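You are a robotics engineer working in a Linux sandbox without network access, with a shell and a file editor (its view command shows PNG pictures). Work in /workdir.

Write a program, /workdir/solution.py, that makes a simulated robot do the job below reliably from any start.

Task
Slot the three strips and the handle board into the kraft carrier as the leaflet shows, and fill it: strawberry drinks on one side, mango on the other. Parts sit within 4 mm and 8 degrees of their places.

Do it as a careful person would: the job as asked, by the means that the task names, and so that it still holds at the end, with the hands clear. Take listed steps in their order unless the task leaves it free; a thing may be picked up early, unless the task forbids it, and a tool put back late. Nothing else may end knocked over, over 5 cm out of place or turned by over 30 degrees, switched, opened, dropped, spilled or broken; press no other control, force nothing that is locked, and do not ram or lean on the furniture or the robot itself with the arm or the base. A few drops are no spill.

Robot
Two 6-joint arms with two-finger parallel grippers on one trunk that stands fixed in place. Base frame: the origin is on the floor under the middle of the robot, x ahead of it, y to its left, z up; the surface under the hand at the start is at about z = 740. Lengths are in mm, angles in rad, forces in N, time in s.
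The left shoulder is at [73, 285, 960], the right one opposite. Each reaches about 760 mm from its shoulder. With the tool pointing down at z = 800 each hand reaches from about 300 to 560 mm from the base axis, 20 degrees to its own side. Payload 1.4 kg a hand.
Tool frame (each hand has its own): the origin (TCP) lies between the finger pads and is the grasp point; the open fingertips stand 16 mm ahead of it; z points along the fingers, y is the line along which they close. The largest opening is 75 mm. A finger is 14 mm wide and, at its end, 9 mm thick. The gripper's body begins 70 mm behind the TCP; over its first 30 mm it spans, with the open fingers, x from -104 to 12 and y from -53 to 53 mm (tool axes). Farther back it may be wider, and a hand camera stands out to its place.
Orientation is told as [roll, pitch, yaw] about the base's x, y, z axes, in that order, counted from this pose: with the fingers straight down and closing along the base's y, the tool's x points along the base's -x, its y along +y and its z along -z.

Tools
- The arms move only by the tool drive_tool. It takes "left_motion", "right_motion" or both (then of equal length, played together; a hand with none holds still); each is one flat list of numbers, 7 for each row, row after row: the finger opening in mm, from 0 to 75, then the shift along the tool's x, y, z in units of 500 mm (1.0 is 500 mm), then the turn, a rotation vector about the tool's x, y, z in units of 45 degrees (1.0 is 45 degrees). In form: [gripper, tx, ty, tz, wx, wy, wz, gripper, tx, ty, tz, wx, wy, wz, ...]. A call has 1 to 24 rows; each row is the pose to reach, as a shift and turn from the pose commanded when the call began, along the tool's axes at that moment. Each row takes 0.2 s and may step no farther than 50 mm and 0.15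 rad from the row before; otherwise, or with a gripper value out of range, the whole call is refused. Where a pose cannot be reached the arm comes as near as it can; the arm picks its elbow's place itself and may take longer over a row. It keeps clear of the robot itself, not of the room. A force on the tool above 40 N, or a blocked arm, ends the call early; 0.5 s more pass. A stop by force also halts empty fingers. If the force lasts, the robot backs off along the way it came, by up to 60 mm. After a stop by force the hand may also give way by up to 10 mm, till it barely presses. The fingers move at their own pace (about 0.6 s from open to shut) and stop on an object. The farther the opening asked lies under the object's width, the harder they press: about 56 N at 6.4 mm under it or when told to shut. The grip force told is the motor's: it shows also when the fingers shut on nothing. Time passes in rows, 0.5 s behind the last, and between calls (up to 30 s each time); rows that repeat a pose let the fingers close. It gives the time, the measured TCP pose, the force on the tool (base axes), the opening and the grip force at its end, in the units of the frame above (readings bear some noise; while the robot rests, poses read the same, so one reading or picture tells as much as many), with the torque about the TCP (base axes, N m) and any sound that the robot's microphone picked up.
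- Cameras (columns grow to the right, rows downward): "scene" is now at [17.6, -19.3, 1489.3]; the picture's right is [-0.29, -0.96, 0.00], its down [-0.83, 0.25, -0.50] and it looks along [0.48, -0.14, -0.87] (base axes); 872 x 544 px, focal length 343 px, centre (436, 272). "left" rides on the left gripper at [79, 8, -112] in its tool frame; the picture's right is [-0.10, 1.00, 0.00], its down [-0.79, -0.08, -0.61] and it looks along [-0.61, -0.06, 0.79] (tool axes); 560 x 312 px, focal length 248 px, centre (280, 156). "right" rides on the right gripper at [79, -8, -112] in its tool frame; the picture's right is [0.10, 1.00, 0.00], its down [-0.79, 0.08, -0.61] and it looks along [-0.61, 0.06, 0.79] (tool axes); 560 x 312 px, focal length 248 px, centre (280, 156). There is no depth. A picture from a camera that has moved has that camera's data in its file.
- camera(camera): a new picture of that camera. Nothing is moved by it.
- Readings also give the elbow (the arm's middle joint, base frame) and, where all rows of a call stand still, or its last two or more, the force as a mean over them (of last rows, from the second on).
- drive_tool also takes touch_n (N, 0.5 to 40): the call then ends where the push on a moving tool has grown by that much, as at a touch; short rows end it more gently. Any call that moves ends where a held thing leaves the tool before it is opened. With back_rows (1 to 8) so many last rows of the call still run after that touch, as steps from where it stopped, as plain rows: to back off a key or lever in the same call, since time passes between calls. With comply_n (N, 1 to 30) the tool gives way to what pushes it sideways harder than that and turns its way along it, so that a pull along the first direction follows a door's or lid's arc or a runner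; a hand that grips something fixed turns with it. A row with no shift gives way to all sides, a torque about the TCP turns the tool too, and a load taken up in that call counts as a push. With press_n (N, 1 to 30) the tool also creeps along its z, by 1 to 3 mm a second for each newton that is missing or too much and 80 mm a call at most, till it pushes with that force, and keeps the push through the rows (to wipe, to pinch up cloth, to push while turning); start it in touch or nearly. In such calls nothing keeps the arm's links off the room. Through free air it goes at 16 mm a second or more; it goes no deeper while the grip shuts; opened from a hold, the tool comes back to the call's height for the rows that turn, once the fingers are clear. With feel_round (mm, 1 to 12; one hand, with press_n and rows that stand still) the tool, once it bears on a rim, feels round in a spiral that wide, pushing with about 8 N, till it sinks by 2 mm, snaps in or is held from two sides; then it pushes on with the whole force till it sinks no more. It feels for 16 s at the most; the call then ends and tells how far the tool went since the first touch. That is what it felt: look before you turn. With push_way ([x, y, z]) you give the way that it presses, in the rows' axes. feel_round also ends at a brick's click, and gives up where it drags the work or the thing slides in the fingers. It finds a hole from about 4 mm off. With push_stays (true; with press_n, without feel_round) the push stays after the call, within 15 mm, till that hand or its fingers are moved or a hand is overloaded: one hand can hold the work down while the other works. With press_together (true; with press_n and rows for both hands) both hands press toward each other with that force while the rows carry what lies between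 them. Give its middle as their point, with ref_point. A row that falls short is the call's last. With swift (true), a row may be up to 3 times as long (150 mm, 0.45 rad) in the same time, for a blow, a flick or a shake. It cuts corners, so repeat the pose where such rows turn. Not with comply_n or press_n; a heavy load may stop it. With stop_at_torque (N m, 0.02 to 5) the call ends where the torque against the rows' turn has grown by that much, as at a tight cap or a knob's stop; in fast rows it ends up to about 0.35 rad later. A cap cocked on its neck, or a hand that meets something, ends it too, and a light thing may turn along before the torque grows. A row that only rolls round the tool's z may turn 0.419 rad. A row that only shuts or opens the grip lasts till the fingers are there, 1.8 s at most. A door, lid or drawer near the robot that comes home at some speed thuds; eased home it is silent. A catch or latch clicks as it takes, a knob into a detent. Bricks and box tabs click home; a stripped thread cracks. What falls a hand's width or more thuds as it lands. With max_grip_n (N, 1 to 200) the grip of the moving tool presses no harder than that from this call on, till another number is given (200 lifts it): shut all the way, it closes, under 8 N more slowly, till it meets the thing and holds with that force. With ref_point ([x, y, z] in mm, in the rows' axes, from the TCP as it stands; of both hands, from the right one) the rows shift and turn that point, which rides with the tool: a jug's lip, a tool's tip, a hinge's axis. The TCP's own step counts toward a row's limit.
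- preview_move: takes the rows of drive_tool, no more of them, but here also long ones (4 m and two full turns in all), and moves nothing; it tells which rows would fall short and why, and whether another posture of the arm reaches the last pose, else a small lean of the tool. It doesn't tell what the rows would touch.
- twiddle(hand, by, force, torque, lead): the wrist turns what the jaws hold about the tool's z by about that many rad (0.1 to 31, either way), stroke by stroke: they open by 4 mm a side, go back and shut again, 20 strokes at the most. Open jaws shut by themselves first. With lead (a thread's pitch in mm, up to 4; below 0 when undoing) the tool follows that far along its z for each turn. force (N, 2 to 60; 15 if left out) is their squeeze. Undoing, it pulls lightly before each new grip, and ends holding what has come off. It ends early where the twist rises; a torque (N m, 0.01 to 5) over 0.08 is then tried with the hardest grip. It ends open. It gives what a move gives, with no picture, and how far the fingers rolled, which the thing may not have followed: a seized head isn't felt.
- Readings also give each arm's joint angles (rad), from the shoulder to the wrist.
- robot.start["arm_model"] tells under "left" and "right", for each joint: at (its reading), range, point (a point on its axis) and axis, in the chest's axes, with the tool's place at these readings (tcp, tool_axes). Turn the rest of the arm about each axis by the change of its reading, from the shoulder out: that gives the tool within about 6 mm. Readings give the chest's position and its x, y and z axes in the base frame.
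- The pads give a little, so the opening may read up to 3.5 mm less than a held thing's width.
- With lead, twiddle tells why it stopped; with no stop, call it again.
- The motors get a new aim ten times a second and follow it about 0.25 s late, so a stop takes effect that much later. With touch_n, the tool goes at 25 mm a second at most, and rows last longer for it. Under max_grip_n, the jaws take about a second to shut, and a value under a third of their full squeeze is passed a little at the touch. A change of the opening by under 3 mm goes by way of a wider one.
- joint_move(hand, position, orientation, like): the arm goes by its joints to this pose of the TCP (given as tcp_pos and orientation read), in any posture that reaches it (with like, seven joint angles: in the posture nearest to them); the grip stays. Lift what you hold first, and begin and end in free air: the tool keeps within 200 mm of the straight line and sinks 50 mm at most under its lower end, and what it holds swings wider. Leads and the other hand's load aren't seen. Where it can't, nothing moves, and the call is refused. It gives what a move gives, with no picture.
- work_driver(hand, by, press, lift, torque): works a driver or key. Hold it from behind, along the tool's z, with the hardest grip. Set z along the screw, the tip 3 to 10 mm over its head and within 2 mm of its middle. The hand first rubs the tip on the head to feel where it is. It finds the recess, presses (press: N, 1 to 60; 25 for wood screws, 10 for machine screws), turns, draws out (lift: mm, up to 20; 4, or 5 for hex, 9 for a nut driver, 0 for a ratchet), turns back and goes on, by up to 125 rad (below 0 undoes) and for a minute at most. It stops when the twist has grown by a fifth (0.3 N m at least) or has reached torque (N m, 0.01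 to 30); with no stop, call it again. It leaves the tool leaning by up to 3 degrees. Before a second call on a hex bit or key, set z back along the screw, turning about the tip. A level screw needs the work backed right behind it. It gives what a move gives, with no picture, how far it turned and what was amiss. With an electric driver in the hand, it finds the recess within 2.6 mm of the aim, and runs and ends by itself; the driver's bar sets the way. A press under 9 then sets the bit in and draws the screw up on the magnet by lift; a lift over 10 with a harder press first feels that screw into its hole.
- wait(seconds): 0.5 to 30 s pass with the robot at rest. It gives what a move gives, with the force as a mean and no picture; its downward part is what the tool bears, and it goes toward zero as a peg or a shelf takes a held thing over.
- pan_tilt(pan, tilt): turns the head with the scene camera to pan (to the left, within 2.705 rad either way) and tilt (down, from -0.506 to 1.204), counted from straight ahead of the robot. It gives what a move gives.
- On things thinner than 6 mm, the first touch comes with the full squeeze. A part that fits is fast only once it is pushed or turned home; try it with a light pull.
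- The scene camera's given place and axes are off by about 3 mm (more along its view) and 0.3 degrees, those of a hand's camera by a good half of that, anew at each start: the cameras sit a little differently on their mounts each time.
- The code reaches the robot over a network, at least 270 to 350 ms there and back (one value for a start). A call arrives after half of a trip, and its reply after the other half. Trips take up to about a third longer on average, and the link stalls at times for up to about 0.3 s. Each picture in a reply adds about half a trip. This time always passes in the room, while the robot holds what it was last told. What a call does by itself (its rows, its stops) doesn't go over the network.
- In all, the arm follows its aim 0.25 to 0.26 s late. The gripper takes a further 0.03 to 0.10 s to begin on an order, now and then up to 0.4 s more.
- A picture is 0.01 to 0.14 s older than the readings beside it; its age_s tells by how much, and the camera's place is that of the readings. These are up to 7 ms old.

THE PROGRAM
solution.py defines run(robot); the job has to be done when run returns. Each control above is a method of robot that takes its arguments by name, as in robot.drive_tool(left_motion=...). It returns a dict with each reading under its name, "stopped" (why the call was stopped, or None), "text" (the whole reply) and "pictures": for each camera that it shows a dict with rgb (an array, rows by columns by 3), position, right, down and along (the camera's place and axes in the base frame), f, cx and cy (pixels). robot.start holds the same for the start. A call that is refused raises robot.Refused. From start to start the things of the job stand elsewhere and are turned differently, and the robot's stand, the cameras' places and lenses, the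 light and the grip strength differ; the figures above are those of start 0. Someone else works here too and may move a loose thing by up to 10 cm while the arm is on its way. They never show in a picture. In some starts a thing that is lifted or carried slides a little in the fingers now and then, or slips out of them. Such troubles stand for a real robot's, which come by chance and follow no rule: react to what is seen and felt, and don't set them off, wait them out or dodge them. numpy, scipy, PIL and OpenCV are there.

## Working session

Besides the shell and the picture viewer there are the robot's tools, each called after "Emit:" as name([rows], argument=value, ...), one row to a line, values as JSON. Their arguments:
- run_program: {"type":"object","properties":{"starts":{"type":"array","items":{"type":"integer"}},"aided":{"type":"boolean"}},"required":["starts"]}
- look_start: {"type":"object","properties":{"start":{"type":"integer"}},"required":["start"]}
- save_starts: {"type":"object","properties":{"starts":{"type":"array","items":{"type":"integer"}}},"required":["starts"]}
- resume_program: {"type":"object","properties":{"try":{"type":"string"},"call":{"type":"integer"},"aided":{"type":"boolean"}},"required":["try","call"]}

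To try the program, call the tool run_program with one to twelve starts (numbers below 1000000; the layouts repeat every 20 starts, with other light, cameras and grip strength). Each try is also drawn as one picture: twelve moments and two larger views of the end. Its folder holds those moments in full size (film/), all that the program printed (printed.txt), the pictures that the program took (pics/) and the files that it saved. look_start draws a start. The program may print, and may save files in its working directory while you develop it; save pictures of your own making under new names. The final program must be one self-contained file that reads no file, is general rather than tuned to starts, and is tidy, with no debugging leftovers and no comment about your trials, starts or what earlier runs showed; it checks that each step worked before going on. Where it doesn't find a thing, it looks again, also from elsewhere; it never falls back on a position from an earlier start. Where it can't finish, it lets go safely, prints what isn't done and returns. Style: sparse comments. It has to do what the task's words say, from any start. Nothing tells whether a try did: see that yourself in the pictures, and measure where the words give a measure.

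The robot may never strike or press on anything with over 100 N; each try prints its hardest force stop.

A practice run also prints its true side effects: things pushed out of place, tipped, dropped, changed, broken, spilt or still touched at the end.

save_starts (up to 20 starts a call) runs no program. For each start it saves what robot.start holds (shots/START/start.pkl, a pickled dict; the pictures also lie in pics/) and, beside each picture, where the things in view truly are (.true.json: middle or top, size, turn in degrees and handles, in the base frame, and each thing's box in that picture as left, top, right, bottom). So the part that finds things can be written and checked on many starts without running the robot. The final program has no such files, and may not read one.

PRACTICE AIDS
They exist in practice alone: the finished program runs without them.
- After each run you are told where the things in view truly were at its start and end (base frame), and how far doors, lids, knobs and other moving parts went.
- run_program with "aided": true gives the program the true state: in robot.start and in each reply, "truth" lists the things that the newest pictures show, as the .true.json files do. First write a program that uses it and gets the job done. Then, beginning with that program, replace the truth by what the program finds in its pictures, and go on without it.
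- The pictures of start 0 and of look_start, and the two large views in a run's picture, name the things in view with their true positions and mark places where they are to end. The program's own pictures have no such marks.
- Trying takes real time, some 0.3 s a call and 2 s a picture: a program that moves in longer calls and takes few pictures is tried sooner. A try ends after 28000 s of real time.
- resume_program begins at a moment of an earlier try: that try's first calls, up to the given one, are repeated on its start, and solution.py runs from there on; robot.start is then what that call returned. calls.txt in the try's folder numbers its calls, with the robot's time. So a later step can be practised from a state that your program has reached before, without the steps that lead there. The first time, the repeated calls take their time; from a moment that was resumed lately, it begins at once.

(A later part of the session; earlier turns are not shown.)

```bash
cd /workdir; ls; wc -l src/*.py; cat mk.sh; cat dev/cfg.py dev/e9.py dev/drop.py dev/harness.py
```

```text
__pycache__
dev
mk.sh
old
pics
runs
shots
solution.py
src
start0
tmp
   176 src/arm.py
    56 src/chain.py
   335 src/find.py
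    63 src/geom.py
    28 src/head.py
   315 src/job.py
   244 src/plan.py
   221 src/scout.py
   195 src/shapes.py
   236 src/table.py
   252 src/vis.py
    84 src/world.py
  2205 total
#!/bin/bash
cd /workdir; cat src/{head,geom,chain,vis,shapes,world,arm,find,table,scout,plan,job}.py "$@" > solution.py; python -m py_compile solution.py
DROP.update(p=1,kinds='SB',phases=('travel',),most=1); STOP=1; MOST=4
class Enough(Exception): pass
def _enough(j):
    if sum(map(j.seated,j.parts))>=globals().get('STOP',99) or j.troubles>=globals().get('MOST',5): raise Enough
before(Job,'advance',_enough); before(Job,'take_stock',_enough)
def run(robot):
    job=Job(Spy(robot))
    try:
        job.work()
    except Enough: pass
    except Exception as e:
        say(traceback.format_exc()); print('CRASH',repr(e)[:100])
    print('seated',sum(map(job.seated,job.parts)),'cpu %.0f'%time.process_time()); finish(job)
DROP=dict(p=.45,kinds='SBb',phases=('lift','travel','hover'),seed=0,most=99)
class Dropper:
    def __init__(s): s.plan=None; s.phase=None; s.n=0; s.rng=None
D=Dropper()
def _arm_pick(j,p,a,G):
    if D.rng is None: D.rng=np.random.default_rng(int(abs(j.robot.start['left_tcp_pos'][0])*10)+DROP['seed'])
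    kind='b' if p.shape is BOTTLE else 'S' if p.shape is STRIP else 'B'
    D.phase='lift'; D.plan=None
    if kind in DROP['kinds'] and not getattr(p,'dropped',0) and D.n<DROP['most'] and D.rng.random()<DROP['p']: D.plan=(D.rng.choice(DROP['phases']),D.rng.uniform(.15,.95))
before(Job,'pick',_arm_pick)
before(Job,'deliver',lambda j,a: setattr(D,'phase','travel'))
before(Job,'line_up',lambda j,*a: setattr(D,'phase','late'))
_slide=Arm.slide
def slide(arm,*a,**k):
    if arm.load and D.phase=='travel': D.phase='hover'
    return _slide(arm,*a,**k)
Arm.slide=slide
_send=Arm.send
def send(arm,aims,**k):
    if arm.load and D.plan and D.plan[0]==D.phase and len(aims)>=2 and arm.grip==0:
        r=arm.robot; at=min(int(D.plan[1]*len(aims)),len(aims)-1); say('DROP',D.plan,at,len(aims)); print('inject',D.plan[0],'call',r.n); D.plan=None; D.n+=1; arm.load.dropped=1
        aims=np.vstack([aims,[aims[-1]]*6]); count=[0]
        class W:
            def drive_tool(s,**a):
                key=arm.hand+'_motion'; rows=np.reshape(a[key],(-1,7))
                for row in rows:
                    if at<=count[0]<at+4: row[0]=min(75,arm.span+22)
                    count[0]+=1
                return r.drive_tool(**dict(a,**{key:rows.ravel().tolist()}))
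        arm.robot=W()
        try: return _send(arm,aims,**k)
        finally: arm.robot=r
    return _send(arm,aims,**k)
Arm.send=send


import pickle, time, os, sys, traceback
np.set_printoptions(suppress=True, precision=1, linewidth=200)
LOG, PICS = open('trace.txt', 'w'), []
def say(*a): print(*a, file=LOG, flush=True)
def name(job, b):
    for k, v in vars(job).items():
        if k in ('parts','cards'): continue
        if v is b: return k
        if isinstance(v, list) and any(x is b for x in v) and k != 'things': return k[:-1] + str([x is b for x in v].index(True))
    for k, v in job.bottles.items():
        if b in v: return k[0] + str(v.index(b))
    return 'fingers'
def six(d): return '[%.2f %.2f %.2f | %.1f %.1f %.1f]' % (*d[:3], *np.degrees(d[3:]))
class Spy:
    def __init__(s, r): s.r, s.start, s.Refused, s.n, s.last = r, r.start, r.Refused, 0, None
    def __getattr__(s, k):
        def f(**a):
            o = getattr(s.r, k)(**a); s.n += 1; s.last = o
            if k == 'camera': s.pic = o
            elif o['stopped'] or 'out of reach' in o['text']:
                say('   !!', s.n, o['stopped'], [l for l in o['text'].split('\n') if 'reach' in l]); print('call', s.n, 'stopped:', o['stopped'])
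            return o
        return f
FITS = []
def spy(cls, fn, after):
    old = getattr(cls, fn)
    def f(*a, **k):
        r = old(*a, **k); after(r, *a, **k); return r
    setattr(cls, fn, f)
def before(cls, fn, pre):
    old = getattr(cls, fn)
    def f(*a, **k):
        pre(*a, **k); return old(*a, **k)
    setattr(cls, fn, f)
_refine, _search = refine, search
def refine(*a, **k):
    f = _refine(*a, **k); FITS.append(f); return f
def search(*a, **k):
    n = len(FITS); f = _search(*a, **k); del FITS[n:]; FITS.append(f); return f
def on_look(v, job, arm=None, **k):
    o = job.robot.pic; hand = arm.hand if arm else 'scene'
    v.entry = dict(pic=o['pictures'][hand], hand=hand, truth=o.get('truth'), call=job.robot.n); PICS.append(v.entry); snap(job, v)
    say(' look', len(PICS) - 1, hand, 'call', job.robot.n)
def snap(job, v):
    v.entry.update(T=v.camera.T, free=np.packbits(v.free), things=[(name(job, b), b.T) for b in job.things if b.known], arms=[(a.T, a.width) for a in job.arms])
_measure = Station.measure
def measure(job, v, b, *a, **k):
    FITS.clear(); T0 = inverse(v.camera.T) @ b.T; ok = _measure(job, v, b, *a, **k); snap(job, v)
    m = pose(b.shape.middle) if b.shape else np.eye(4)
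    say('    ', name(job, b), 'ok' if ok else 'none' if ok is None else 'FAIL', ' '.join('%.2f/%d' % (f.share, f.count) for f in FITS), six(unstep(inverse(T0 @ m) @ inverse(v.camera.T) @ b.T @ m)) if ok else '')
    return ok
Station.measure = measure
spy(Station, 'look', on_look)
_locate = Station.locate
def locate(job, v, *a, **k):
    FITS.clear(); T0 = v.camera.T; ok = _locate(job, v, *a, **k); snap(job, v)
    say('     locate', 'ok' if ok else 'FAIL', ' '.join('%.2f/%d' % (f.share, f.count) for f in FITS), six(unstep(inverse(T0) @ v.camera.T))); return ok
Station.locate = locate
spy(Job, 'unsure', lambda r, *a: say('   unsure %.2f' % r))
spy(Station, 'travel', lambda r, j, arm, goal: say(' travel', arm.hand, goal[:3, 3], 'yaw %.0f tilt %.0f' % (np.degrees(np.arctan2(-goal[0, 1], goal[1, 1])), -np.degrees(np.arcsin(goal[2, 0]))), 'miss %.1f' % arm.miss(goal)))
spy(Arm, 'slide', lambda r, arm, goal, *a, **k: say('  slide', arm.hand, goal[:3, 3], 'err', arm.T[:3, 3] - goal[:3, 3], '%.1f°' % np.degrees(np.linalg.norm(unstep(inverse(goal) @ arm.T)[3:])), 'F', arm.robot.last[arm.hand + '_wrist_force'], 'w', arm.width))
spy(Arm, 'jaws', lambda r, arm, w, **k: say('  jaws', arm.hand, w, '->', arm.width))
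spy(Job, 'off', lambda r, j, p, s: p.parent is j.carrier or say('   off', six(r)))
JOINTS=[]
_follow=Arm.follow
def follow(arm,path,free=True,**k):
    x=arm.belief.x; e=dict(hand=arm.hand,read0=arm.read.copy(),aim0=arm.aim.copy(),q0=arm.q,path=np.array(path),off=x[arm.offset]+x[arm.play],lash=x[arm.lash],band=arm.band(path[-1]),free=free,load=arm.load is not None)
    r=_follow(arm,path,free,**k); e.update(read1=arm.read.copy(),aim1=arm.aim.copy(),sent=arm.sent,q1=arm.q,call=arm.robot.n); JOINTS.append(e); return r
Arm.follow=follow
before(Arm,'send',lambda arm,aims,**k: setattr(arm,'sent',np.array(aims)))
def checkpoint(job):
    r = job.robot
    for x in (job, *job.arms): x.robot = None
    shapes = [b.shape for b in job.things]
    for b in job.things: b.shape = [k for k in ('CARRIER', 'RACK', 'STAND', 'LEAFLET', 'STRIP', 'BOARD', 'BOTTLE') if globals()[k] is b.shape][0]
    class P(pickle.Pickler):
        def persistent_id(s, o): return o.__name__ if isinstance(o, type) and globals().get(o.__name__) is o and o.__module__.startswith('<') else None
    P(open('state%d.pkl' % r.n, 'wb')).dump((job, r.start))
    for b, s in zip(job.things, shapes): b.shape = s
    for x in (job, *job.arms): x.robot = r
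    say('CHECKPOINT', r.n, 'time', r.last and r.last.get('time'), 'cpu %.0f' % time.process_time())
def restore(path, robot):
    class U(pickle.Unpickler):
        def persistent_load(s, k): return globals()[k]
    job, robot.start = U(open(path, 'rb')).load()
    for b in job.things: b.shape = globals()[b.shape]
    for x in (job, *job.arms): x.robot = robot
    return job
def finish(job):
    for e in PICS: e['pic'] = dict(e['pic'], rgb=cv2.imencode('.png', e['pic']['rgb'][..., :3])[1])
    pickle.dump(PICS, open('pics.pkl', 'wb')); pickle.dump(JOINTS, open('joints.pkl', 'wb'))
    for a in job.arms: say(a.hand, 'offset', job.belief.x[a.offset] * 1e3, 'lash %.1f' % (job.belief.x[a.lash] * 1e3), 'friction', a.friction * 10)
_restore=restore
def restore(path, robot):
    s=robot.start; job=_restore(path,robot); return job
FALLS=[]
_find_fallen=find_fallen
def find_fallen(views,shape,tint,others,guesses,random):
    t0=time.process_time(); f=_find_fallen(views,shape,tint,others,guesses,random)
    key=lambda s:[k for k in ('CARRIER','RACK','STAND','LEAFLET','STRIP','BOARD','BOTTLE','TRUNK') if globals()[k] is s][0]
    FALLS.append(dict(looks=[[e is v.entry for e in PICS].index(True) for v in views],Ts=[v.T for v in views],shape=key(shape),tint=tint,others=[(key(s),T) for s,T in others],guesses=list(guesses),T=f.T))
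    pickle.dump(FALLS,open('falls.pkl','wb')); m=apply(f.T,shape.middle)
    want={'BOTTLE':tint,'STRIP':'cross strip','BOARD':'handle board'}[key(shape)]
    near=min([np.linalg.norm(m-t['centre']) for v in views for t in v.entry['truth'] or [] if t['name'].startswith(want)]+[999])
    say('  FALLEN',key(shape),tint,len(views),m,'axis',f.T[:3,2],'%.2f/%d'%(f.share,f.count),'truth off %.0f'%near,'cpu %.0f'%(time.process_time()-t0)); return f
before(Job,'set_aside',lambda j,a: say('==== ASIDE',name(j,a.load),a.hand))
before(Job,'hand_over',lambda j,a,T,G: say('==== HANDOVER',name(j,a.load),a.hand,T[:3,3]))
spy(Job,'plan_rescue',lambda r,j,p,T: T is not p.local or say('  rescue %.1f'%r[0],r[1] and r[1].hand,r[2] is not None and r[2][:3,3]))
```

```bash
cd /workdir; cat src/head.py src/geom.py src/chain.py src/vis.py src/shapes.py
```

```text
"""Builds the drinks carrier (three strips, the handle board) and fills it with strawberry and mango drinks.

Things are found by fitting their edges to the pictures. A Kalman filter ties these fits to the arms' joint
readings, so that every part can be lined up by eye before it is lowered. Lengths are in mm, angles in rad.
"""
import heapq
from collections import namedtuple
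from functools import cached_property

import cv2
import numpy as np
from scipy.optimize import linear_sum_assignment
from scipy.spatial.transform import Rotation

TABLE, CLUTTER = 740.0, 845.0
CARD, FLOOR, RIM = 2.5, 4.0, 50.0
SLOTS_X = (-43.0, 0.0, 43.0)
CELLS_X, CELLS_Y = (-65.2, -21.5, 21.5, 65.2), 22.0
RACK_Y = (-45.0, 0.0, 45.0)
NEAR, FAR = (150, -560), (720, 400)
FLAVOURS = ('strawberry', 'mango')
STATES = 160
DOWN = np.diag([-1.0, 1.0, -1.0])
X, Y, Z = np.eye(3)


class Trouble(Exception):
    pass


def turn(v):
    return Rotation.from_rotvec(np.asarray(v, float)).as_matrix()


def turn_vector(R):
    return Rotation.from_matrix(R).as_rotvec()


def pose(p=(0, 0, 0), R=np.eye(3)):
    T = np.zeros((np.shape(p)[:-1] or np.shape(R)[:-2]) + (4, 4))
    T[..., :3, :3], T[..., :3, 3], T[..., 3, 3] = R, p, 1
    return T


def vector(x, y, z):
    return np.stack(np.broadcast_arrays(x, y, z), -1)


def inverse(T):
    return pose(-T[:3, :3].T @ T[:3, 3], T[:3, :3].T)


def apply(T, P):
    return np.asarray(P, float) @ T[:3, :3].T + T[:3, 3]


def flat(x, y, yaw, z=TABLE):
    return pose((x, y, z), turn(Z * yaw))


def step(d):
    return pose(d[:3], turn(d[3:]))


def unstep(T):
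    return np.r_[T[:3, 3], turn_vector(T[:3, :3])]


def yaw_of(T):
    return float(np.arctan2(T[1, 0], T[0, 0]))


def wrap(a, period=2 * np.pi):
    return (a + period / 2) % period - period / 2


def unit(v):
    return v / np.maximum(np.linalg.norm(v, axis=-1, keepdims=True), 1e-9)


def raised(T, height):
    return pose(vector(0, 0, height)) @ T


def spun(angle):
    return pose(R=turn(vector(0, 0, angle)))


def hand_pose(p, yaw, tilt=0.0, roll=0.0):
    """Fingers down and closing across the heading yaw; tilt points them forward along it."""
    return pose(p, Rotation.from_euler('ZYX', vector(yaw, -tilt, roll)).as_matrix() @ DOWN)


class Chain:
    """Kinematics of one arm, for many postures at once."""

    def __init__(self, start, hand):
        model = start['arm_model'][hand]
        self.used = [i for i, a in enumerate(model['axis']) if np.linalg.norm(a) > .5]
        chest = pose(start['chest position'], Rotation.from_matrix(np.transpose(start['chest axes'])).as_matrix())
        self.at = np.array(model['at'])[self.used]
        self.low, self.high = np.array(model['range'])[self.used].T
        self.points = apply(chest, np.array(model['point'])[self.used])
        self.axes = unit(np.array(model['axis'])[self.used]) @ chest[:3, :3].T
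        self.tool = chest @ pose(model['tcp'], Rotation.from_matrix(np.transpose(model['tool_axes'])).as_matrix())

    def frames(self, q):
        """Tool poses, and a point on and the direction of each joint's axis."""
        q = np.atleast_2d(q)
        T, points, axes = np.tile(np.eye(4), (len(q), 1, 1)), [], []
        for p, a, angle in zip(self.points, self.axes, (q - self.at).T):
            points.append(T[:, :3, :3] @ p + T[:, :3, 3])
            axes.append(T[:, :3, :3] @ a)
            K = np.cross(np.eye(3), a)
            S = np.tile(np.eye(4), (len(q), 1, 1))
            S[:, :3, :3] += np.sin(angle)[:, None, None] * K + (1 - np.cos(angle))[:, None, None] * (K @ K)
            S[:, :3, 3] = p - S[:, :3, :3] @ p
            T = T @ S
        return T @ self.tool, np.stack(points, 1), np.stack(axes, 1)

    def forward(self, q):
        return self.frames(q)[0][0]

    def solve(self, goals, seed=None, offset=0.0):
        """Joint angles for the poses, and how far inside the joints' ranges each lies (below 0: out of reach)."""
        goals = np.reshape(goals, (-1, 4, 4))
        if seed is None:
            q = np.tile([0, .6, 1.3, 1.0, np.pi / 2, 0], (len(goals), 1))
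            way = goals[:, :3, 3] - 170 * goals[:, :3, 2] - 44 * goals[:, :3, 0] - self.points[0]
            bearing = np.arctan2(way[:, 1], way[:, 0])
            q[:, 0] = bearing * self.axes[0, 2]
            q[:, 5] = wrap(np.arctan2(-goals[:, 0, 1], goals[:, 1, 1]) - bearing) * -self.axes[0, 2]
        else:
            q = np.array(np.broadcast_to(seed, (len(goals), 6)))
        for _ in range(30):
            T, points, axes = self.frames(q)
            miss = np.c_[goals[:, :3, 3] - T[:, :3, 3],
                         200 * turn_vector(goals[:, :3, :3] @ T[:, :3, :3].transpose(0, 2, 1))]
            if np.abs(miss).max() < .01:
                break
            Jt = np.concatenate([np.cross(axes, T[:, None, :3, 3] - points), 200 * axes], 2)
            d = np.linalg.solve(Jt @ Jt.transpose(0, 2, 1) + 30 * np.eye(6), Jt @ miss[..., None])[..., 0]
            q = np.clip(q + d / np.maximum(1, np.abs(d).max(1, keepdims=True) / .4), self.low - .1, self.high + .1)
            q[:, 2] = np.maximum(q[:, 2], .32)
        read = q - offset
        room = np.minimum(np.minimum(read - self.low, self.high - read).min(1), (read[:, 2] - .4) / 2)
        return q, np.where(np.abs(miss).max(1) < .3, room, -1)


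class Prism:
    """Outlines in the frame's xy plane, drawn out from z0 to z1."""

    def __init__(self, loops, z0, z1, frame=np.eye(4)):
        self.loops = [np.array(l, float) for l in loops]
        self.a = np.vstack(self.loops)
        self.b = np.vstack([np.roll(l, -1, 0) for l in self.loops])
        self.z0, self.z1, self.frame = z0, z1, frame

    def edges(self, levels=None, uprights=True):
        lift = lambda P, z: np.c_[P, np.full(len(P), z)]
        E = [np.stack([lift(self.a, z), lift(self.b, z)], 1) for z in levels or (self.z0, self.z1)]
        if uprights:
            E.append(np.stack([lift(self.a, self.z0), lift(self.a, self.z1)], 1))
        return apply(self.frame, np.vstack(E))

    def hides(self, eye, P):
        back = inverse(self.frame)
        P, eye = apply(back, P), apply(back, eye)
        d = eye - P
        d[np.abs(d[:, 2]) < 1e-6, 2] = 1e-6
        t = np.sort(np.c_[self.z0 + .02 - P[:, 2], self.z1 - .02 - P[:, 2]] / d[:, 2:], 1)
        t0, t1 = np.maximum(t[:, 0], .4 / np.linalg.norm(d, axis=1)), np.minimum(t[:, 1], 1)
        out = np.zeros(len(P), bool)
        k = np.flatnonzero(t1 > t0)
        s, u = P[k, :2] + d[k, :2] * t0[k, None], d[k, :2] * (t1 - t0)[k, None]
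        e = self.b - self.a
        w = self.a[None] - s[:, None]
        den = u[:, None, 0] * e[:, 1] - u[:, None, 1] * e[:, 0]
        den[np.abs(den) < 1e-12] = 1e-12
        along = (w[..., 0] * e[:, 1] - w[..., 1] * e[:, 0]) / den
        across = (w[..., 0] * u[:, None, 1] - w[..., 1] * u[:, None, 0]) / den
        cut = (across >= 0) & (across < 1) & (along > 0)
        out[k] = (cut & (along < 1)).any(1) | (cut.sum(1) % 2 == 1)
        return out


def rectangle(w, d, x=0.0, y=0.0):
    return [(x - w / 2, y - d / 2), (x + w / 2, y - d / 2), (x + w / 2, y + d / 2), (x - w / 2, y + d / 2)]


def pieces(edges, counts):
    """Cuts each edge into about so many pieces; gives their middles and (shortened) half spans."""
    n = np.rint(counts).astype(int)
    which = np.repeat(np.arange(len(edges)), n)
    k = np.arange(len(which)) - np.repeat(np.cumsum(n) - n, n)
    span = (edges[which, 1] - edges[which, 0]) / n[which, None]
    return edges[which, 0] + span * (k[:, None] + .5), span * .4


def hidden(eye, P, bodies):
    """Which of the points one of the bodies, each a shape and its pose, hides from the eye."""
    out = np.zeros(len(P), bool)
    for shape, T in bodies:
        back = inverse(T)
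        e, Q = apply(back, eye), apply(back, P)
        near = ~out & (np.linalg.norm(np.cross(unit(Q - e), shape.middle - e), axis=1) < shape.radius)
        if near.any():
            out[near] = shape.hides(e, Q[near])
    return out


def camera_pose(pic):
    R = np.array([pic['right'], pic['down'], pic['along']], float).T
    return pose(pic['position'], Rotation.from_matrix(R).as_matrix())


class View:
    """A picture, its camera's pose T, and the mask of the pixels that the robot itself doesn't cover."""

    def __init__(self, pic, camera=None):
        self.camera, self.T = camera, camera.T if camera else camera_pose(pic)
        self.f, self.c = pic['f'], np.array([pic['cx'], pic['cy']]) - .5
        self.rgb = np.ascontiguousarray(pic['rgb'][..., :3])
        self.tone = np.sqrt(self.rgb.astype(np.float32) + 8) * 22
        self.size = np.array(self.rgb.shape[1::-1])
        self.free = np.ones(self.rgb.shape[:2], np.uint8)

    def pixels(self, P):
        C = apply(inverse(self.T), P)
        return C[..., :2] / np.maximum(C[..., 2:], 1.0) * self.f + self.c

    def rays(self, U):
        U = np.atleast_2d(U)
        return unit(np.c_[(U - self.c) / self.f, np.ones(len(U))] @ self.T[:3, :3].T)

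    def on_level(self, U, z):
        d = self.rays(U)
        return self.T[:3, 3] + d * ((z - self.T[2, 3]) / np.minimum(d[:, 2], -1e-3))[:, None]

    def sample(self, image, U):
        flat_ = U.reshape(-1, U.shape[-2], 2).astype(np.float32)
        out = cv2.remap(image, flat_[..., 0], flat_[..., 1], cv2.INTER_LINEAR, borderMode=cv2.BORDER_REPLICATE)
        return out.reshape(U.shape[:-1] + image.shape[2:])

    def open_at(self, U):
        inside = ((U > 2) & (U < self.size - 3)).all(-1)
        I = np.clip(np.rint(U), 0, self.size - 1).astype(int)
        return inside & (self.free[I[..., 1], I[..., 0]] > 0)

    def cover(self, hulls=(), balls=(), rim=2):
        covered, back = np.zeros_like(self.free), inverse(self.T)
        for hull in hulls:
            if apply(back, hull)[:, 2].min() > 15:
                cv2.fillConvexPoly(covered, cv2.convexHull(np.rint(self.pixels(hull)).astype(np.int32)), 1)
        for ball in balls:
            depth = apply(back, ball[:3])[2]
            if depth > ball[3] + 15:
                cv2.circle(covered, tuple(int(u) for u in self.pixels(ball[:3])), int(ball[3] * self.f / depth), 1, -1)
        self.free &= 1 - cv2.dilate(covered, np.ones((2 * rim + 1,) * 2))

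    def marks(self, shape, T, others=(), piece=7.0):
        """Short visible pieces of the shape's edges: middles and half spans in the shape's frame."""
        E = shape.edges(apply(inverse(T), self.T[:3, 3]))
        depth = apply(inverse(self.T) @ T, E)[..., 2]
        size = np.linalg.norm(np.diff(self.pixels(apply(T, E)), axis=1)[:, 0], axis=1)
        keep = (depth.min(1) > 5) & (size > 1.5)
        mid, half = pieces(E[keep], np.clip(size[keep] / piece, 1, 60))
        P = apply(T, np.vstack([mid - half, mid + half]))
        ok = self.open_at(self.pixels(P))
        ok[ok] = ~hidden(self.T[:3, 3], P[ok], [(shape, T), *others])
        ok = ok.reshape(2, -1).all(0)
        return mid[ok], half[ok]

    def normals(self, T, mid, half):
        U = self.pixels(apply(T, mid))
        t = self.pixels(apply(T, mid + half)) - U
        return U, t, unit(t[:, ::-1] * [-1, 1])

    def edge_profiles(self, U, t, n, reach):
        """Edge strength across each mark, in half pixels from -reach to reach."""
        s = np.arange(-2 * reach - 1, 2 * reach + 2) / 2
        grid = U[:, None, None] + np.linspace(-1, 1, 5)[:, None, None] * t[:, None, None] + s[:, None] * n[:, None, None]
        colour = self.sample(self.tone, grid).mean(1)
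        colour = cv2.GaussianBlur(colour, (5, 1), .9)
        g = colour[:, 2:] - colour[:, :-2]
        grey = g.mean(-1, keepdims=True)
        strength = np.sqrt(grey[..., 0] ** 2 + 1.5 * ((g - grey) ** 2).sum(-1))
        return strength * self.open_at(grid[:, 2, 1:-1])

    def jacobian(self, T, mid, n):
        M = inverse(self.T) @ T
        C = apply(M, mid)
        g = np.c_[n, -(n * C[:, :2]).sum(1) / C[:, 2]] * (self.f / C[:, 2:]) @ M[:3, :3]
        return np.c_[g, np.cross(mid, g)]

    @cached_property
    def slopes(self):
        """For each of twelve directions, a map of how clear an edge across it is."""
        soft, maps = cv2.GaussianBlur(self.tone, (0, 0), .7), []
        gx, gy = (cv2.Sobel(soft, cv2.CV_32F, a, 1 - a) / 8 for a in (1, 0))
        for a in np.arange(12) * np.pi / 12:
            on = np.linalg.norm(gx * np.cos(a) + gy * np.sin(a), axis=2)
            off = np.linalg.norm(gy * np.cos(a) - gx * np.sin(a), axis=2)
            g = np.maximum(on - 1.5 * off, 0).astype(np.float32)
            g = cv2.dilate(g / (g + 12), np.ones((2, 2)))
            maps.append(cv2.GaussianBlur(g - cv2.blur(g, (15, 15)), (0, 0), 1.0))
        return np.array(maps)

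    @cached_property
    def tints(self):
        """Maps of how much each pixel looks like strawberry pink, mango orange, brown card or wood, the table."""
        r, g, b = np.moveaxis(np.log(cv2.GaussianBlur(self.rgb, (0, 0), .6).astype(np.float32) + 12), 2, 0)
        over = lambda v, low, high: np.clip((v - low) / (high - low), 0, 1)
        return {'strawberry': over(r - g, .4, .65) * over(b - g, -.02, .1),
                'mango': over(r - b, .85, 1.15) * over(g - b, .45, .65),
                'brown': over(r - g, 0, .08) * over(g - b, 0, .1),
                'table': over(g - r, .03, .12) * over(g - b, -.05, .02)}

    def halved(self):
        """The same view with half as many pixels each way."""
        small = View(dict(rgb=cv2.pyrDown(self.rgb), f=self.f / 2, cx=self.c[0] / 2 + .5, cy=self.c[1] / 2 + .5), self)
        small.free = self.free[::2, ::2]
        return small


def peaks(strength, reach, keep=6):
    a, b, c = strength[:, :-2], strength[:, 1:-1], strength[:, 2:]
    height = np.where((b > a) & (b >= c) & (a > 0) & (c > 0), b, 0)
    where = (np.arange(1, strength.shape[1] - 1) + .5 * (a - c) / np.minimum(a - 2 * b + c, -1e-6)) / 2 - reach
    best = np.argsort(-height, 1)[:, :keep]
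    height = np.take_along_axis(height, best, 1)
    return np.where(height > 0, np.take_along_axis(where, best, 1), 1e3), height ** 2 / (height ** 2 + 36)


class Fit:
    """A fitted pose; share is the part of its count edge marks that met an edge, info and pull feed the filter."""

    def __init__(self, T, score=-1e3, share=0.0, count=0, info=None, pull=None):
        self.T, self.score, self.share, self.count, self.info, self.pull = T, score, share, count, info, pull
        self.rough = False


def refine(view, shape, T, prior, root, others=(), reaches=(5, 3, 2)):
    """Fits the pose T to the picture's edges; root's columns are the one-sigma steps from prior."""
    weight = np.linalg.pinv(root)
    for reach in reaches:
        mid, half = view.marks(shape, T, others)
        if len(mid) < 4:
            return Fit(T)
        U, t, n = view.normals(T, mid, half)
        S, W = peaks(view.edge_profiles(U, t, n, reach), reach, min(6, 2 * reach))
        J, away = view.jacobian(T, mid, n), unstep(inverse(prior) @ T)
        A, x0, x = J @ root, weight @ away, np.zeros(root.shape[1])
        for sigma in np.geomspace(reach * .4, .5, 8):
            r = S - (A @ x)[:, None]
            like = W * np.exp(-.5 * (r / sigma) ** 2)
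            like /= like.sum(1, keepdims=True) + .15
            sure, k = like.sum(1), .4 / sigma ** 2
            x += np.linalg.solve(k * A.T @ (A * sure[:, None]) + np.eye(len(x)), k * A.T @ (like * r).sum(1) - x0 - x)
        T = T @ step(root @ x)
    hit = (W * np.exp(-.5 * ((S - (A @ x)[:, None]) / .6) ** 2)).max(1)
    info = k * J.T @ (J * sure[:, None])
    return Fit(T, hit.sum() - .3 * len(hit) - .5 * ((x0 + x) ** 2).sum(), hit.mean(), len(hit),
               info, k * J.T @ (like * S).sum(1) + info @ away)


def search(view, shape, T, root, others=(), tries=6):
    """Like refine, but tries poses all over the range that root allows wherever that is wider than a few pixels."""
    mid, half = view.marks(shape, T, others)
    if len(mid) < 6:
        return Fit(T)
    some = np.linspace(0, len(mid) - 1, min(len(mid), 220)).astype(int)
    U, _, n = view.normals(T, mid[some], half[some])
    A = np.stack([view.jacobian(T, mid[some], np.tile(e, (len(U), 1))) for e in np.eye(2)], 1) @ root
    _, sizes, axes = np.linalg.svd((A * n[..., None]).sum(1) / np.sqrt(len(U)), full_matrices=False)
    if sizes[0] < 1.3:
        return refine(view, shape, T, T, root, others)
    pitch = 1.4
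    while np.prod(2 * np.floor(3.3 * sizes / pitch) + 1) > 1.2e5:
        pitch *= 1.1
    x = np.stack(np.meshgrid(*(np.arange(-k, k + 1) * pitch / max(size, 1e-6) for size, k in
                               zip(sizes, np.floor(3.3 * sizes / pitch)))), -1).reshape(-1, 6)
    x = x[(x ** 2).sum(1) < 14]
    maps = view.slopes * view.free
    maps[:, [0, -1]] = maps[:, :, [0, -1]] = 0
    kind = np.rint(np.arctan2(n[:, 1], n[:, 0]) / np.pi * 12).astype(int) % 12
    scores, shifts = -.0015 * (x ** 2).sum(1), (x @ axes).astype(np.float32)
    for k, u, a in zip(kind, U.astype(np.float32) + .5, A.astype(np.float32)):
        column, row = (np.clip(shifts @ a[i] + u[i], 0, view.size[i] - 1).astype(np.int32) for i in (0, 1))
        scores += maps[k][row, column] / len(U)
    fits = [refine(view, shape, T, T, root, others)]
    for _ in range(tries):
        i = scores.argmax()
        if scores[i] > -1:
            fits.append(refine(view, shape, T @ step(root @ shifts[i]), T, root, others))
        scores[np.linalg.norm((x - x[i]) * sizes, axis=1) < max(3.5, 1.5 * pitch)] = -1
    best = max(fits, key=lambda fit: fit.score)
    best.rough = True
    return best


def slab(a, b, c, at=(0, 0, 0), rounded=0.0):
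    """A collision box with full sizes a, b, c, standing on the point at; its upright edges may be rounded."""
    return np.r_[at[0], at[1], at[2] + c / 2, a / 2 - rounded, b / 2 - rounded, c / 2, rounded]


def gap(shape, T, P):
    """Distances of points from the slabs of a shape at T."""
    d = np.abs(apply(inverse(T), P)[:, None] - shape.slabs[:, :3]) - shape.slabs[:, 3:6]
    sideways = np.linalg.norm(np.maximum(d[..., :2], 0), axis=-1) - shape.slabs[:, 6]
    return np.hypot(np.maximum(sideways, 0), np.maximum(d[..., 2], 0)).min(1)


def beads(line, spacing, radius=0.0):
    line, out = np.array(line, float), []
    for a, b in zip(line, line[1:]):
        out.append(np.linspace(a, b, int(np.linalg.norm(b - a) / spacing) + 1, endpoint=False))
    out = np.vstack(out + [line[-1]])
    return np.c_[out, np.full(len(out), radius)]


class Shape:
    """Solids that hide, edges to be seen, slabs to keep clear of and balls that stand for it when it is carried."""

    def __init__(self, solids, edges, slabs=(), balls=None):
        self.solids, self.lines, self.slabs, self.balls = solids, np.vstack(edges), np.array(slabs), balls
        self.skin = corners = self.lines.reshape(-1, 3)
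        self.middle = (corners.min(0) + corners.max(0)) / 2
        self.radius = np.linalg.norm(corners - self.middle, axis=1).max() + 1
        if len(slabs):
            reach = self.slabs[:, 3:6] + self.slabs[:, 6:] * (1, 1, 0)
            low, high = (self.slabs[:, :3] - reach).min(0), (self.slabs[:, :3] + reach).max(0)
            self.box = (low + high) / 2, (high - low) / 2

    def depth(self, R):
        """How far the shape reaches below its origin, when turned by each of R."""
        return -(R[:, 2] @ self.skin.T).min(1)

    def edges(self, eye):
        return self.lines

    def hides(self, eye, P):
        return np.any([np.zeros(len(P), bool)] + [s.hides(eye, P) for s in self.solids], 0)


class Bottle(Shape):
    profile = np.array([(0, 17.2), (1.5, 18.5), (4, 19.1), (58, 19.2), (62, 18.6), (66, 17), (70, 14.6), (74, 11.5),
                        (79.3, 11.5), (79.4, 12.4), (84, 12.4)])

    def __init__(self):
        rings = [self.ring(z) for z in (19.6, 55.6, 79.4, 84)]
        super().__init__([], [np.stack([r, np.roll(r, 1, 0)], 1) for r in rings],
                         [slab(38, 38, 65, rounded=19), slab(32, 32, 72, rounded=16), slab(25, 25, 84, rounded=12.5)],
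                         beads([(0, 0, 15), (0, 0, 65)], 12, 21))
        self.middle, self.radius = Z * 42, 47
        self.body = np.vstack([self.ring(z, 32) for z in self.profile[:8, 0]])
        self.skin = np.vstack([self.ring(z) for z in (0, 4, 58, 84)])

    def ring(self, z, n=16):
        a = np.arange(n) * 2 * np.pi / n
        r = np.interp(z, *self.profile.T) * (1 + 3.3 / n ** 2)
        return np.c_[r * np.cos(a), r * np.sin(a), np.full(n, z)]

    def edges(self, eye):
        ahead = unit(self.middle - eye)
        side = unit(np.cross(ahead, (.1, .2, 1)))
        d = self.body - eye
        shadow = 1e3 * np.c_[d @ side, d @ np.cross(ahead, side)] / np.maximum(d @ ahead, 1)[:, None]
        rim = self.body[cv2.convexHull(shadow.astype(np.float32), returnPoints=False)[:, 0]]
        rim = np.stack([rim, np.roll(rim, 1, 0)], 1)
        return np.vstack([self.lines, rim[rim[..., 2].max(1) < self.profile[7, 0]]])

    def hides(self, eye, P):
        d = unit(eye - P)
        nearest = ((self.middle - P) * d).sum(1, keepdims=True)
        t = np.maximum(nearest + np.linspace(-46, 46, 40), 1)
        Q = P[:, None] + t[..., None] * d[:, None]
        return (np.hypot(Q[..., 0], Q[..., 1]) < np.interp(Q[..., 2], *self.profile.T, 0, 0) - .5).any(1)


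class Group(Shape):
    def __init__(self, parts):
        super().__init__([], [apply(T, shape.lines) for shape, T in parts], parts[0][0].slabs)
        self.parts = parts

    def edges(self, eye):
        return np.vstack([apply(T, shape.edges(apply(inverse(T), eye))) for shape, T in self.parts])

    def hides(self, eye, P):
        return hidden(eye, P, self.parts)


def card(half_outline, slabs, holes=()):
    """A piece of card that stands on its lower edge, its length along x."""
    outline = half_outline + [(-x, z) for x, z in half_outline[::-1]]
    solid = Prism([outline, *holes], -CARD / 2, CARD / 2, pose(R=turn(X * np.pi / 2)))
    return Shape([solid], [solid.edges()], slabs, beads([(x, 0, z) for x, z in outline + outline[:1]], 10, 2))


def carrier_shape():
    outer, inner = rectangle(178, 91), rectangle(172.2, 85.3)
    walls = Prism([outer, inner], 0, RIM)
    ribs = Prism([rectangle(3, 5.5, x + a, y) for x in SLOTS_X for a in (-3.25, 3.25) for y in (-40.25, 40.25)], FLOOR, 44)
    edges = [walls.edges([RIM], False), Prism([outer], 0, RIM).edges([0]), Prism([inner], FLOOR, RIM).edges([FLOOR])]
    slabs = [slab(178, 91, FLOOR), *(slab(184, 6, RIM, (0, y, 0)) for y in (-45.6, 45.6)),
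             *(slab(6, 97, RIM, (x, 0, 0)) for x in (-89.1, 89.1))]
    return Shape([walls, ribs], edges, slabs)


def block_shape(a, b, c):
    solid = Prism([rectangle(a, b)], 0, c)
    return Shape([solid], [solid.edges()], [slab(a, b, c)])


def trunk_shape():
    plate = Prism([rectangle(238, 850, 37)], 700, 858)
    bases = [slab(84, 130, 915, (60, y, 0), 42) for y in (-300, 300)]
    return Shape([plate], [plate.edges()], [slab(110, 110, 1600, rounded=55), slab(238, 860, 852, (37, 0, 0)), *bases])


def leaflet_shape():
    solid = Prism([rectangle(420, 305, 0, 152.5)], -1, 0, pose(R=turn(X * np.pi / 3)))
    steps = [slab(420, 200 - .56 * z, 15, (0, 100 + .28 * z, z)) for z in range(0, 270, 15)]
    return Shape([solid], [solid.edges([0], False)], steps + [slab(1500, 40, 500, (0, 225, 0))])


def slot(x, depth):
    return [(x - 4.7, 0), (x - 1.65, 4), (x - 1.65, depth), (x + 1.65, depth), (x + 1.65, 4), (x + 4.7, 0)]


CARRIER, RACK, STAND, LEAFLET = carrier_shape(), block_shape(104, 121, 16), block_shape(187, 33, 17), leaflet_shape()
BOTTLE, TRUNK = Bottle(), trunk_shape()
STRIP = card([(40.7, 0), (42.2, 2), (42.2, 54), (4.7, 54), (1.65, 50), (1.65, 23)], [slab(84, CARD, 54)])
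HOLE = [(24.7 + 10 * np.cos(a), 84 + 10 * np.sin(a)) for a in np.linspace(-np.pi / 2, np.pi / 2, 5)]
BOARD = card(slot(0, 24)[3:] + slot(43, 24) + [(83.5, 0), (85, 2), (85, 54), (60, 54), (48, 108)],
             [slab(170, CARD, 54), slab(120, CARD, 72), slab(112, CARD, 90), slab(104, CARD, 108)],
             [HOLE + [(-x, z) for x, z in HOLE[::-1]]])

# A finger in the tool frame, y counted outward from its pad: what its camera sees of it, and its sections along z.
FINGER_BACK = np.array([(7.2, 1.7, 14.3), (7.17, 4.69, -1.79), (7.43, 6.64, -13.93), (7.8, 9.87, -22.79),
                        (7.8, 13.66, -31.8), (7.91, 20.72, -48.95)])
FINGER_PAD = np.array([(7.2, 1.7, 14.3), (5.32, 0, 14.69), (-4.65, -.13, 14.34), (-17.36, -.36, -1.69),
                       (-28.84, .4, -14.86), (-42.29, 1.32, -29.87)])
FINGER_CUTS = np.array([[(x, y, z) for x in (near, far) for y in (inner, outer)] for z, near, far, inner, outer in
                        [(15, 6, -5, 0, 2), (-1, 7, -22, 0, 4.7), (-14, 7.5, -35, 0, 6.7), (-29, 8, -50, 1, 13),
                         (-44, 8, -91, 2, 19), (-62, 8, -91, 3, 23)]], float)
WRIST = np.array([(-44, 0, -125, 42), (25, 0, -115, 25), (55, 0, -125, 25), (91, 0, -128, 30)])


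def both_fingers(points, width):
    points = points + Y * width / 2
    return np.concatenate([points, points * (1, -1, 1)])


def finger_shape(width):
    return Shape([], [both_fingers(np.stack([line[:-1], line[1:]], 1), width) for line in (FINGER_BACK, FINGER_PAD)])


def hand_hulls(width):
    fingers = both_fingers(np.concatenate([FINGER_CUTS[:-1], FINGER_CUTS[1:]], 1), width)
    return [*fingers, np.array([(x, y, z) for x in (-104, 12) for y in (-57, 57) for z in (-65, -100)], float)]


def hand_balls(width):
    stout = FINGER_CUTS.copy()
    stout[1:4, 2:, 0] -= 8
    stout[0, 1::2, 1] += 2
    finger = np.vstack([beads(stout[:, k], 6)[:, :3] for k in range(4)])
    fingers = both_fingers(finger, width)
    body = [(x, y, -82, 20) for x in np.linspace(-88, -4, 4) for y in np.linspace(-40, 40, 4)]
    return np.vstack([np.c_[fingers, np.zeros(len(fingers))], body, WRIST])


def hand_bulk(width):
    body = [(x, y, -78, 36) for x in (-76, -16) for y in (-30, 30)]
    fingers = both_fingers(np.array([(-5, 2, 0), (-18, 8, -32), (-50, 8, -45)]), width)
    return np.vstack([body, np.c_[fingers, [16, 25, 25] * 2], WRIST])


def guard_balls():
    """What the robot itself keeps clear of its trunk and shoulders."""
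    fingers = both_fingers(FINGER_CUTS[[0, 2, 4, 5]].reshape(-1, 3), 75)
    return np.vstack([np.c_[fingers, np.full(len(fingers), 15)], (85, -7, -121, 26), (85, 7, -121, 26), WRIST[0]])


def carried(T, balls):
    """The balls as each of the poses T carries them."""
    P = balls[:, :3] @ T[:, :3, :3].transpose(0, 2, 1) + T[:, None, :3, 3]
    return np.dstack([P, np.broadcast_to(balls[:, 3], P.shape[:2])])


def apart(a, b):
    """The least distance between two sets of balls, for each pair of sets."""
    return (np.linalg.norm(a[:, :, None, :3] - b[:, None, :, :3], axis=-1) - a[:, :, None, 3] - b[:, None, :, 3]).min((1, 2))
```

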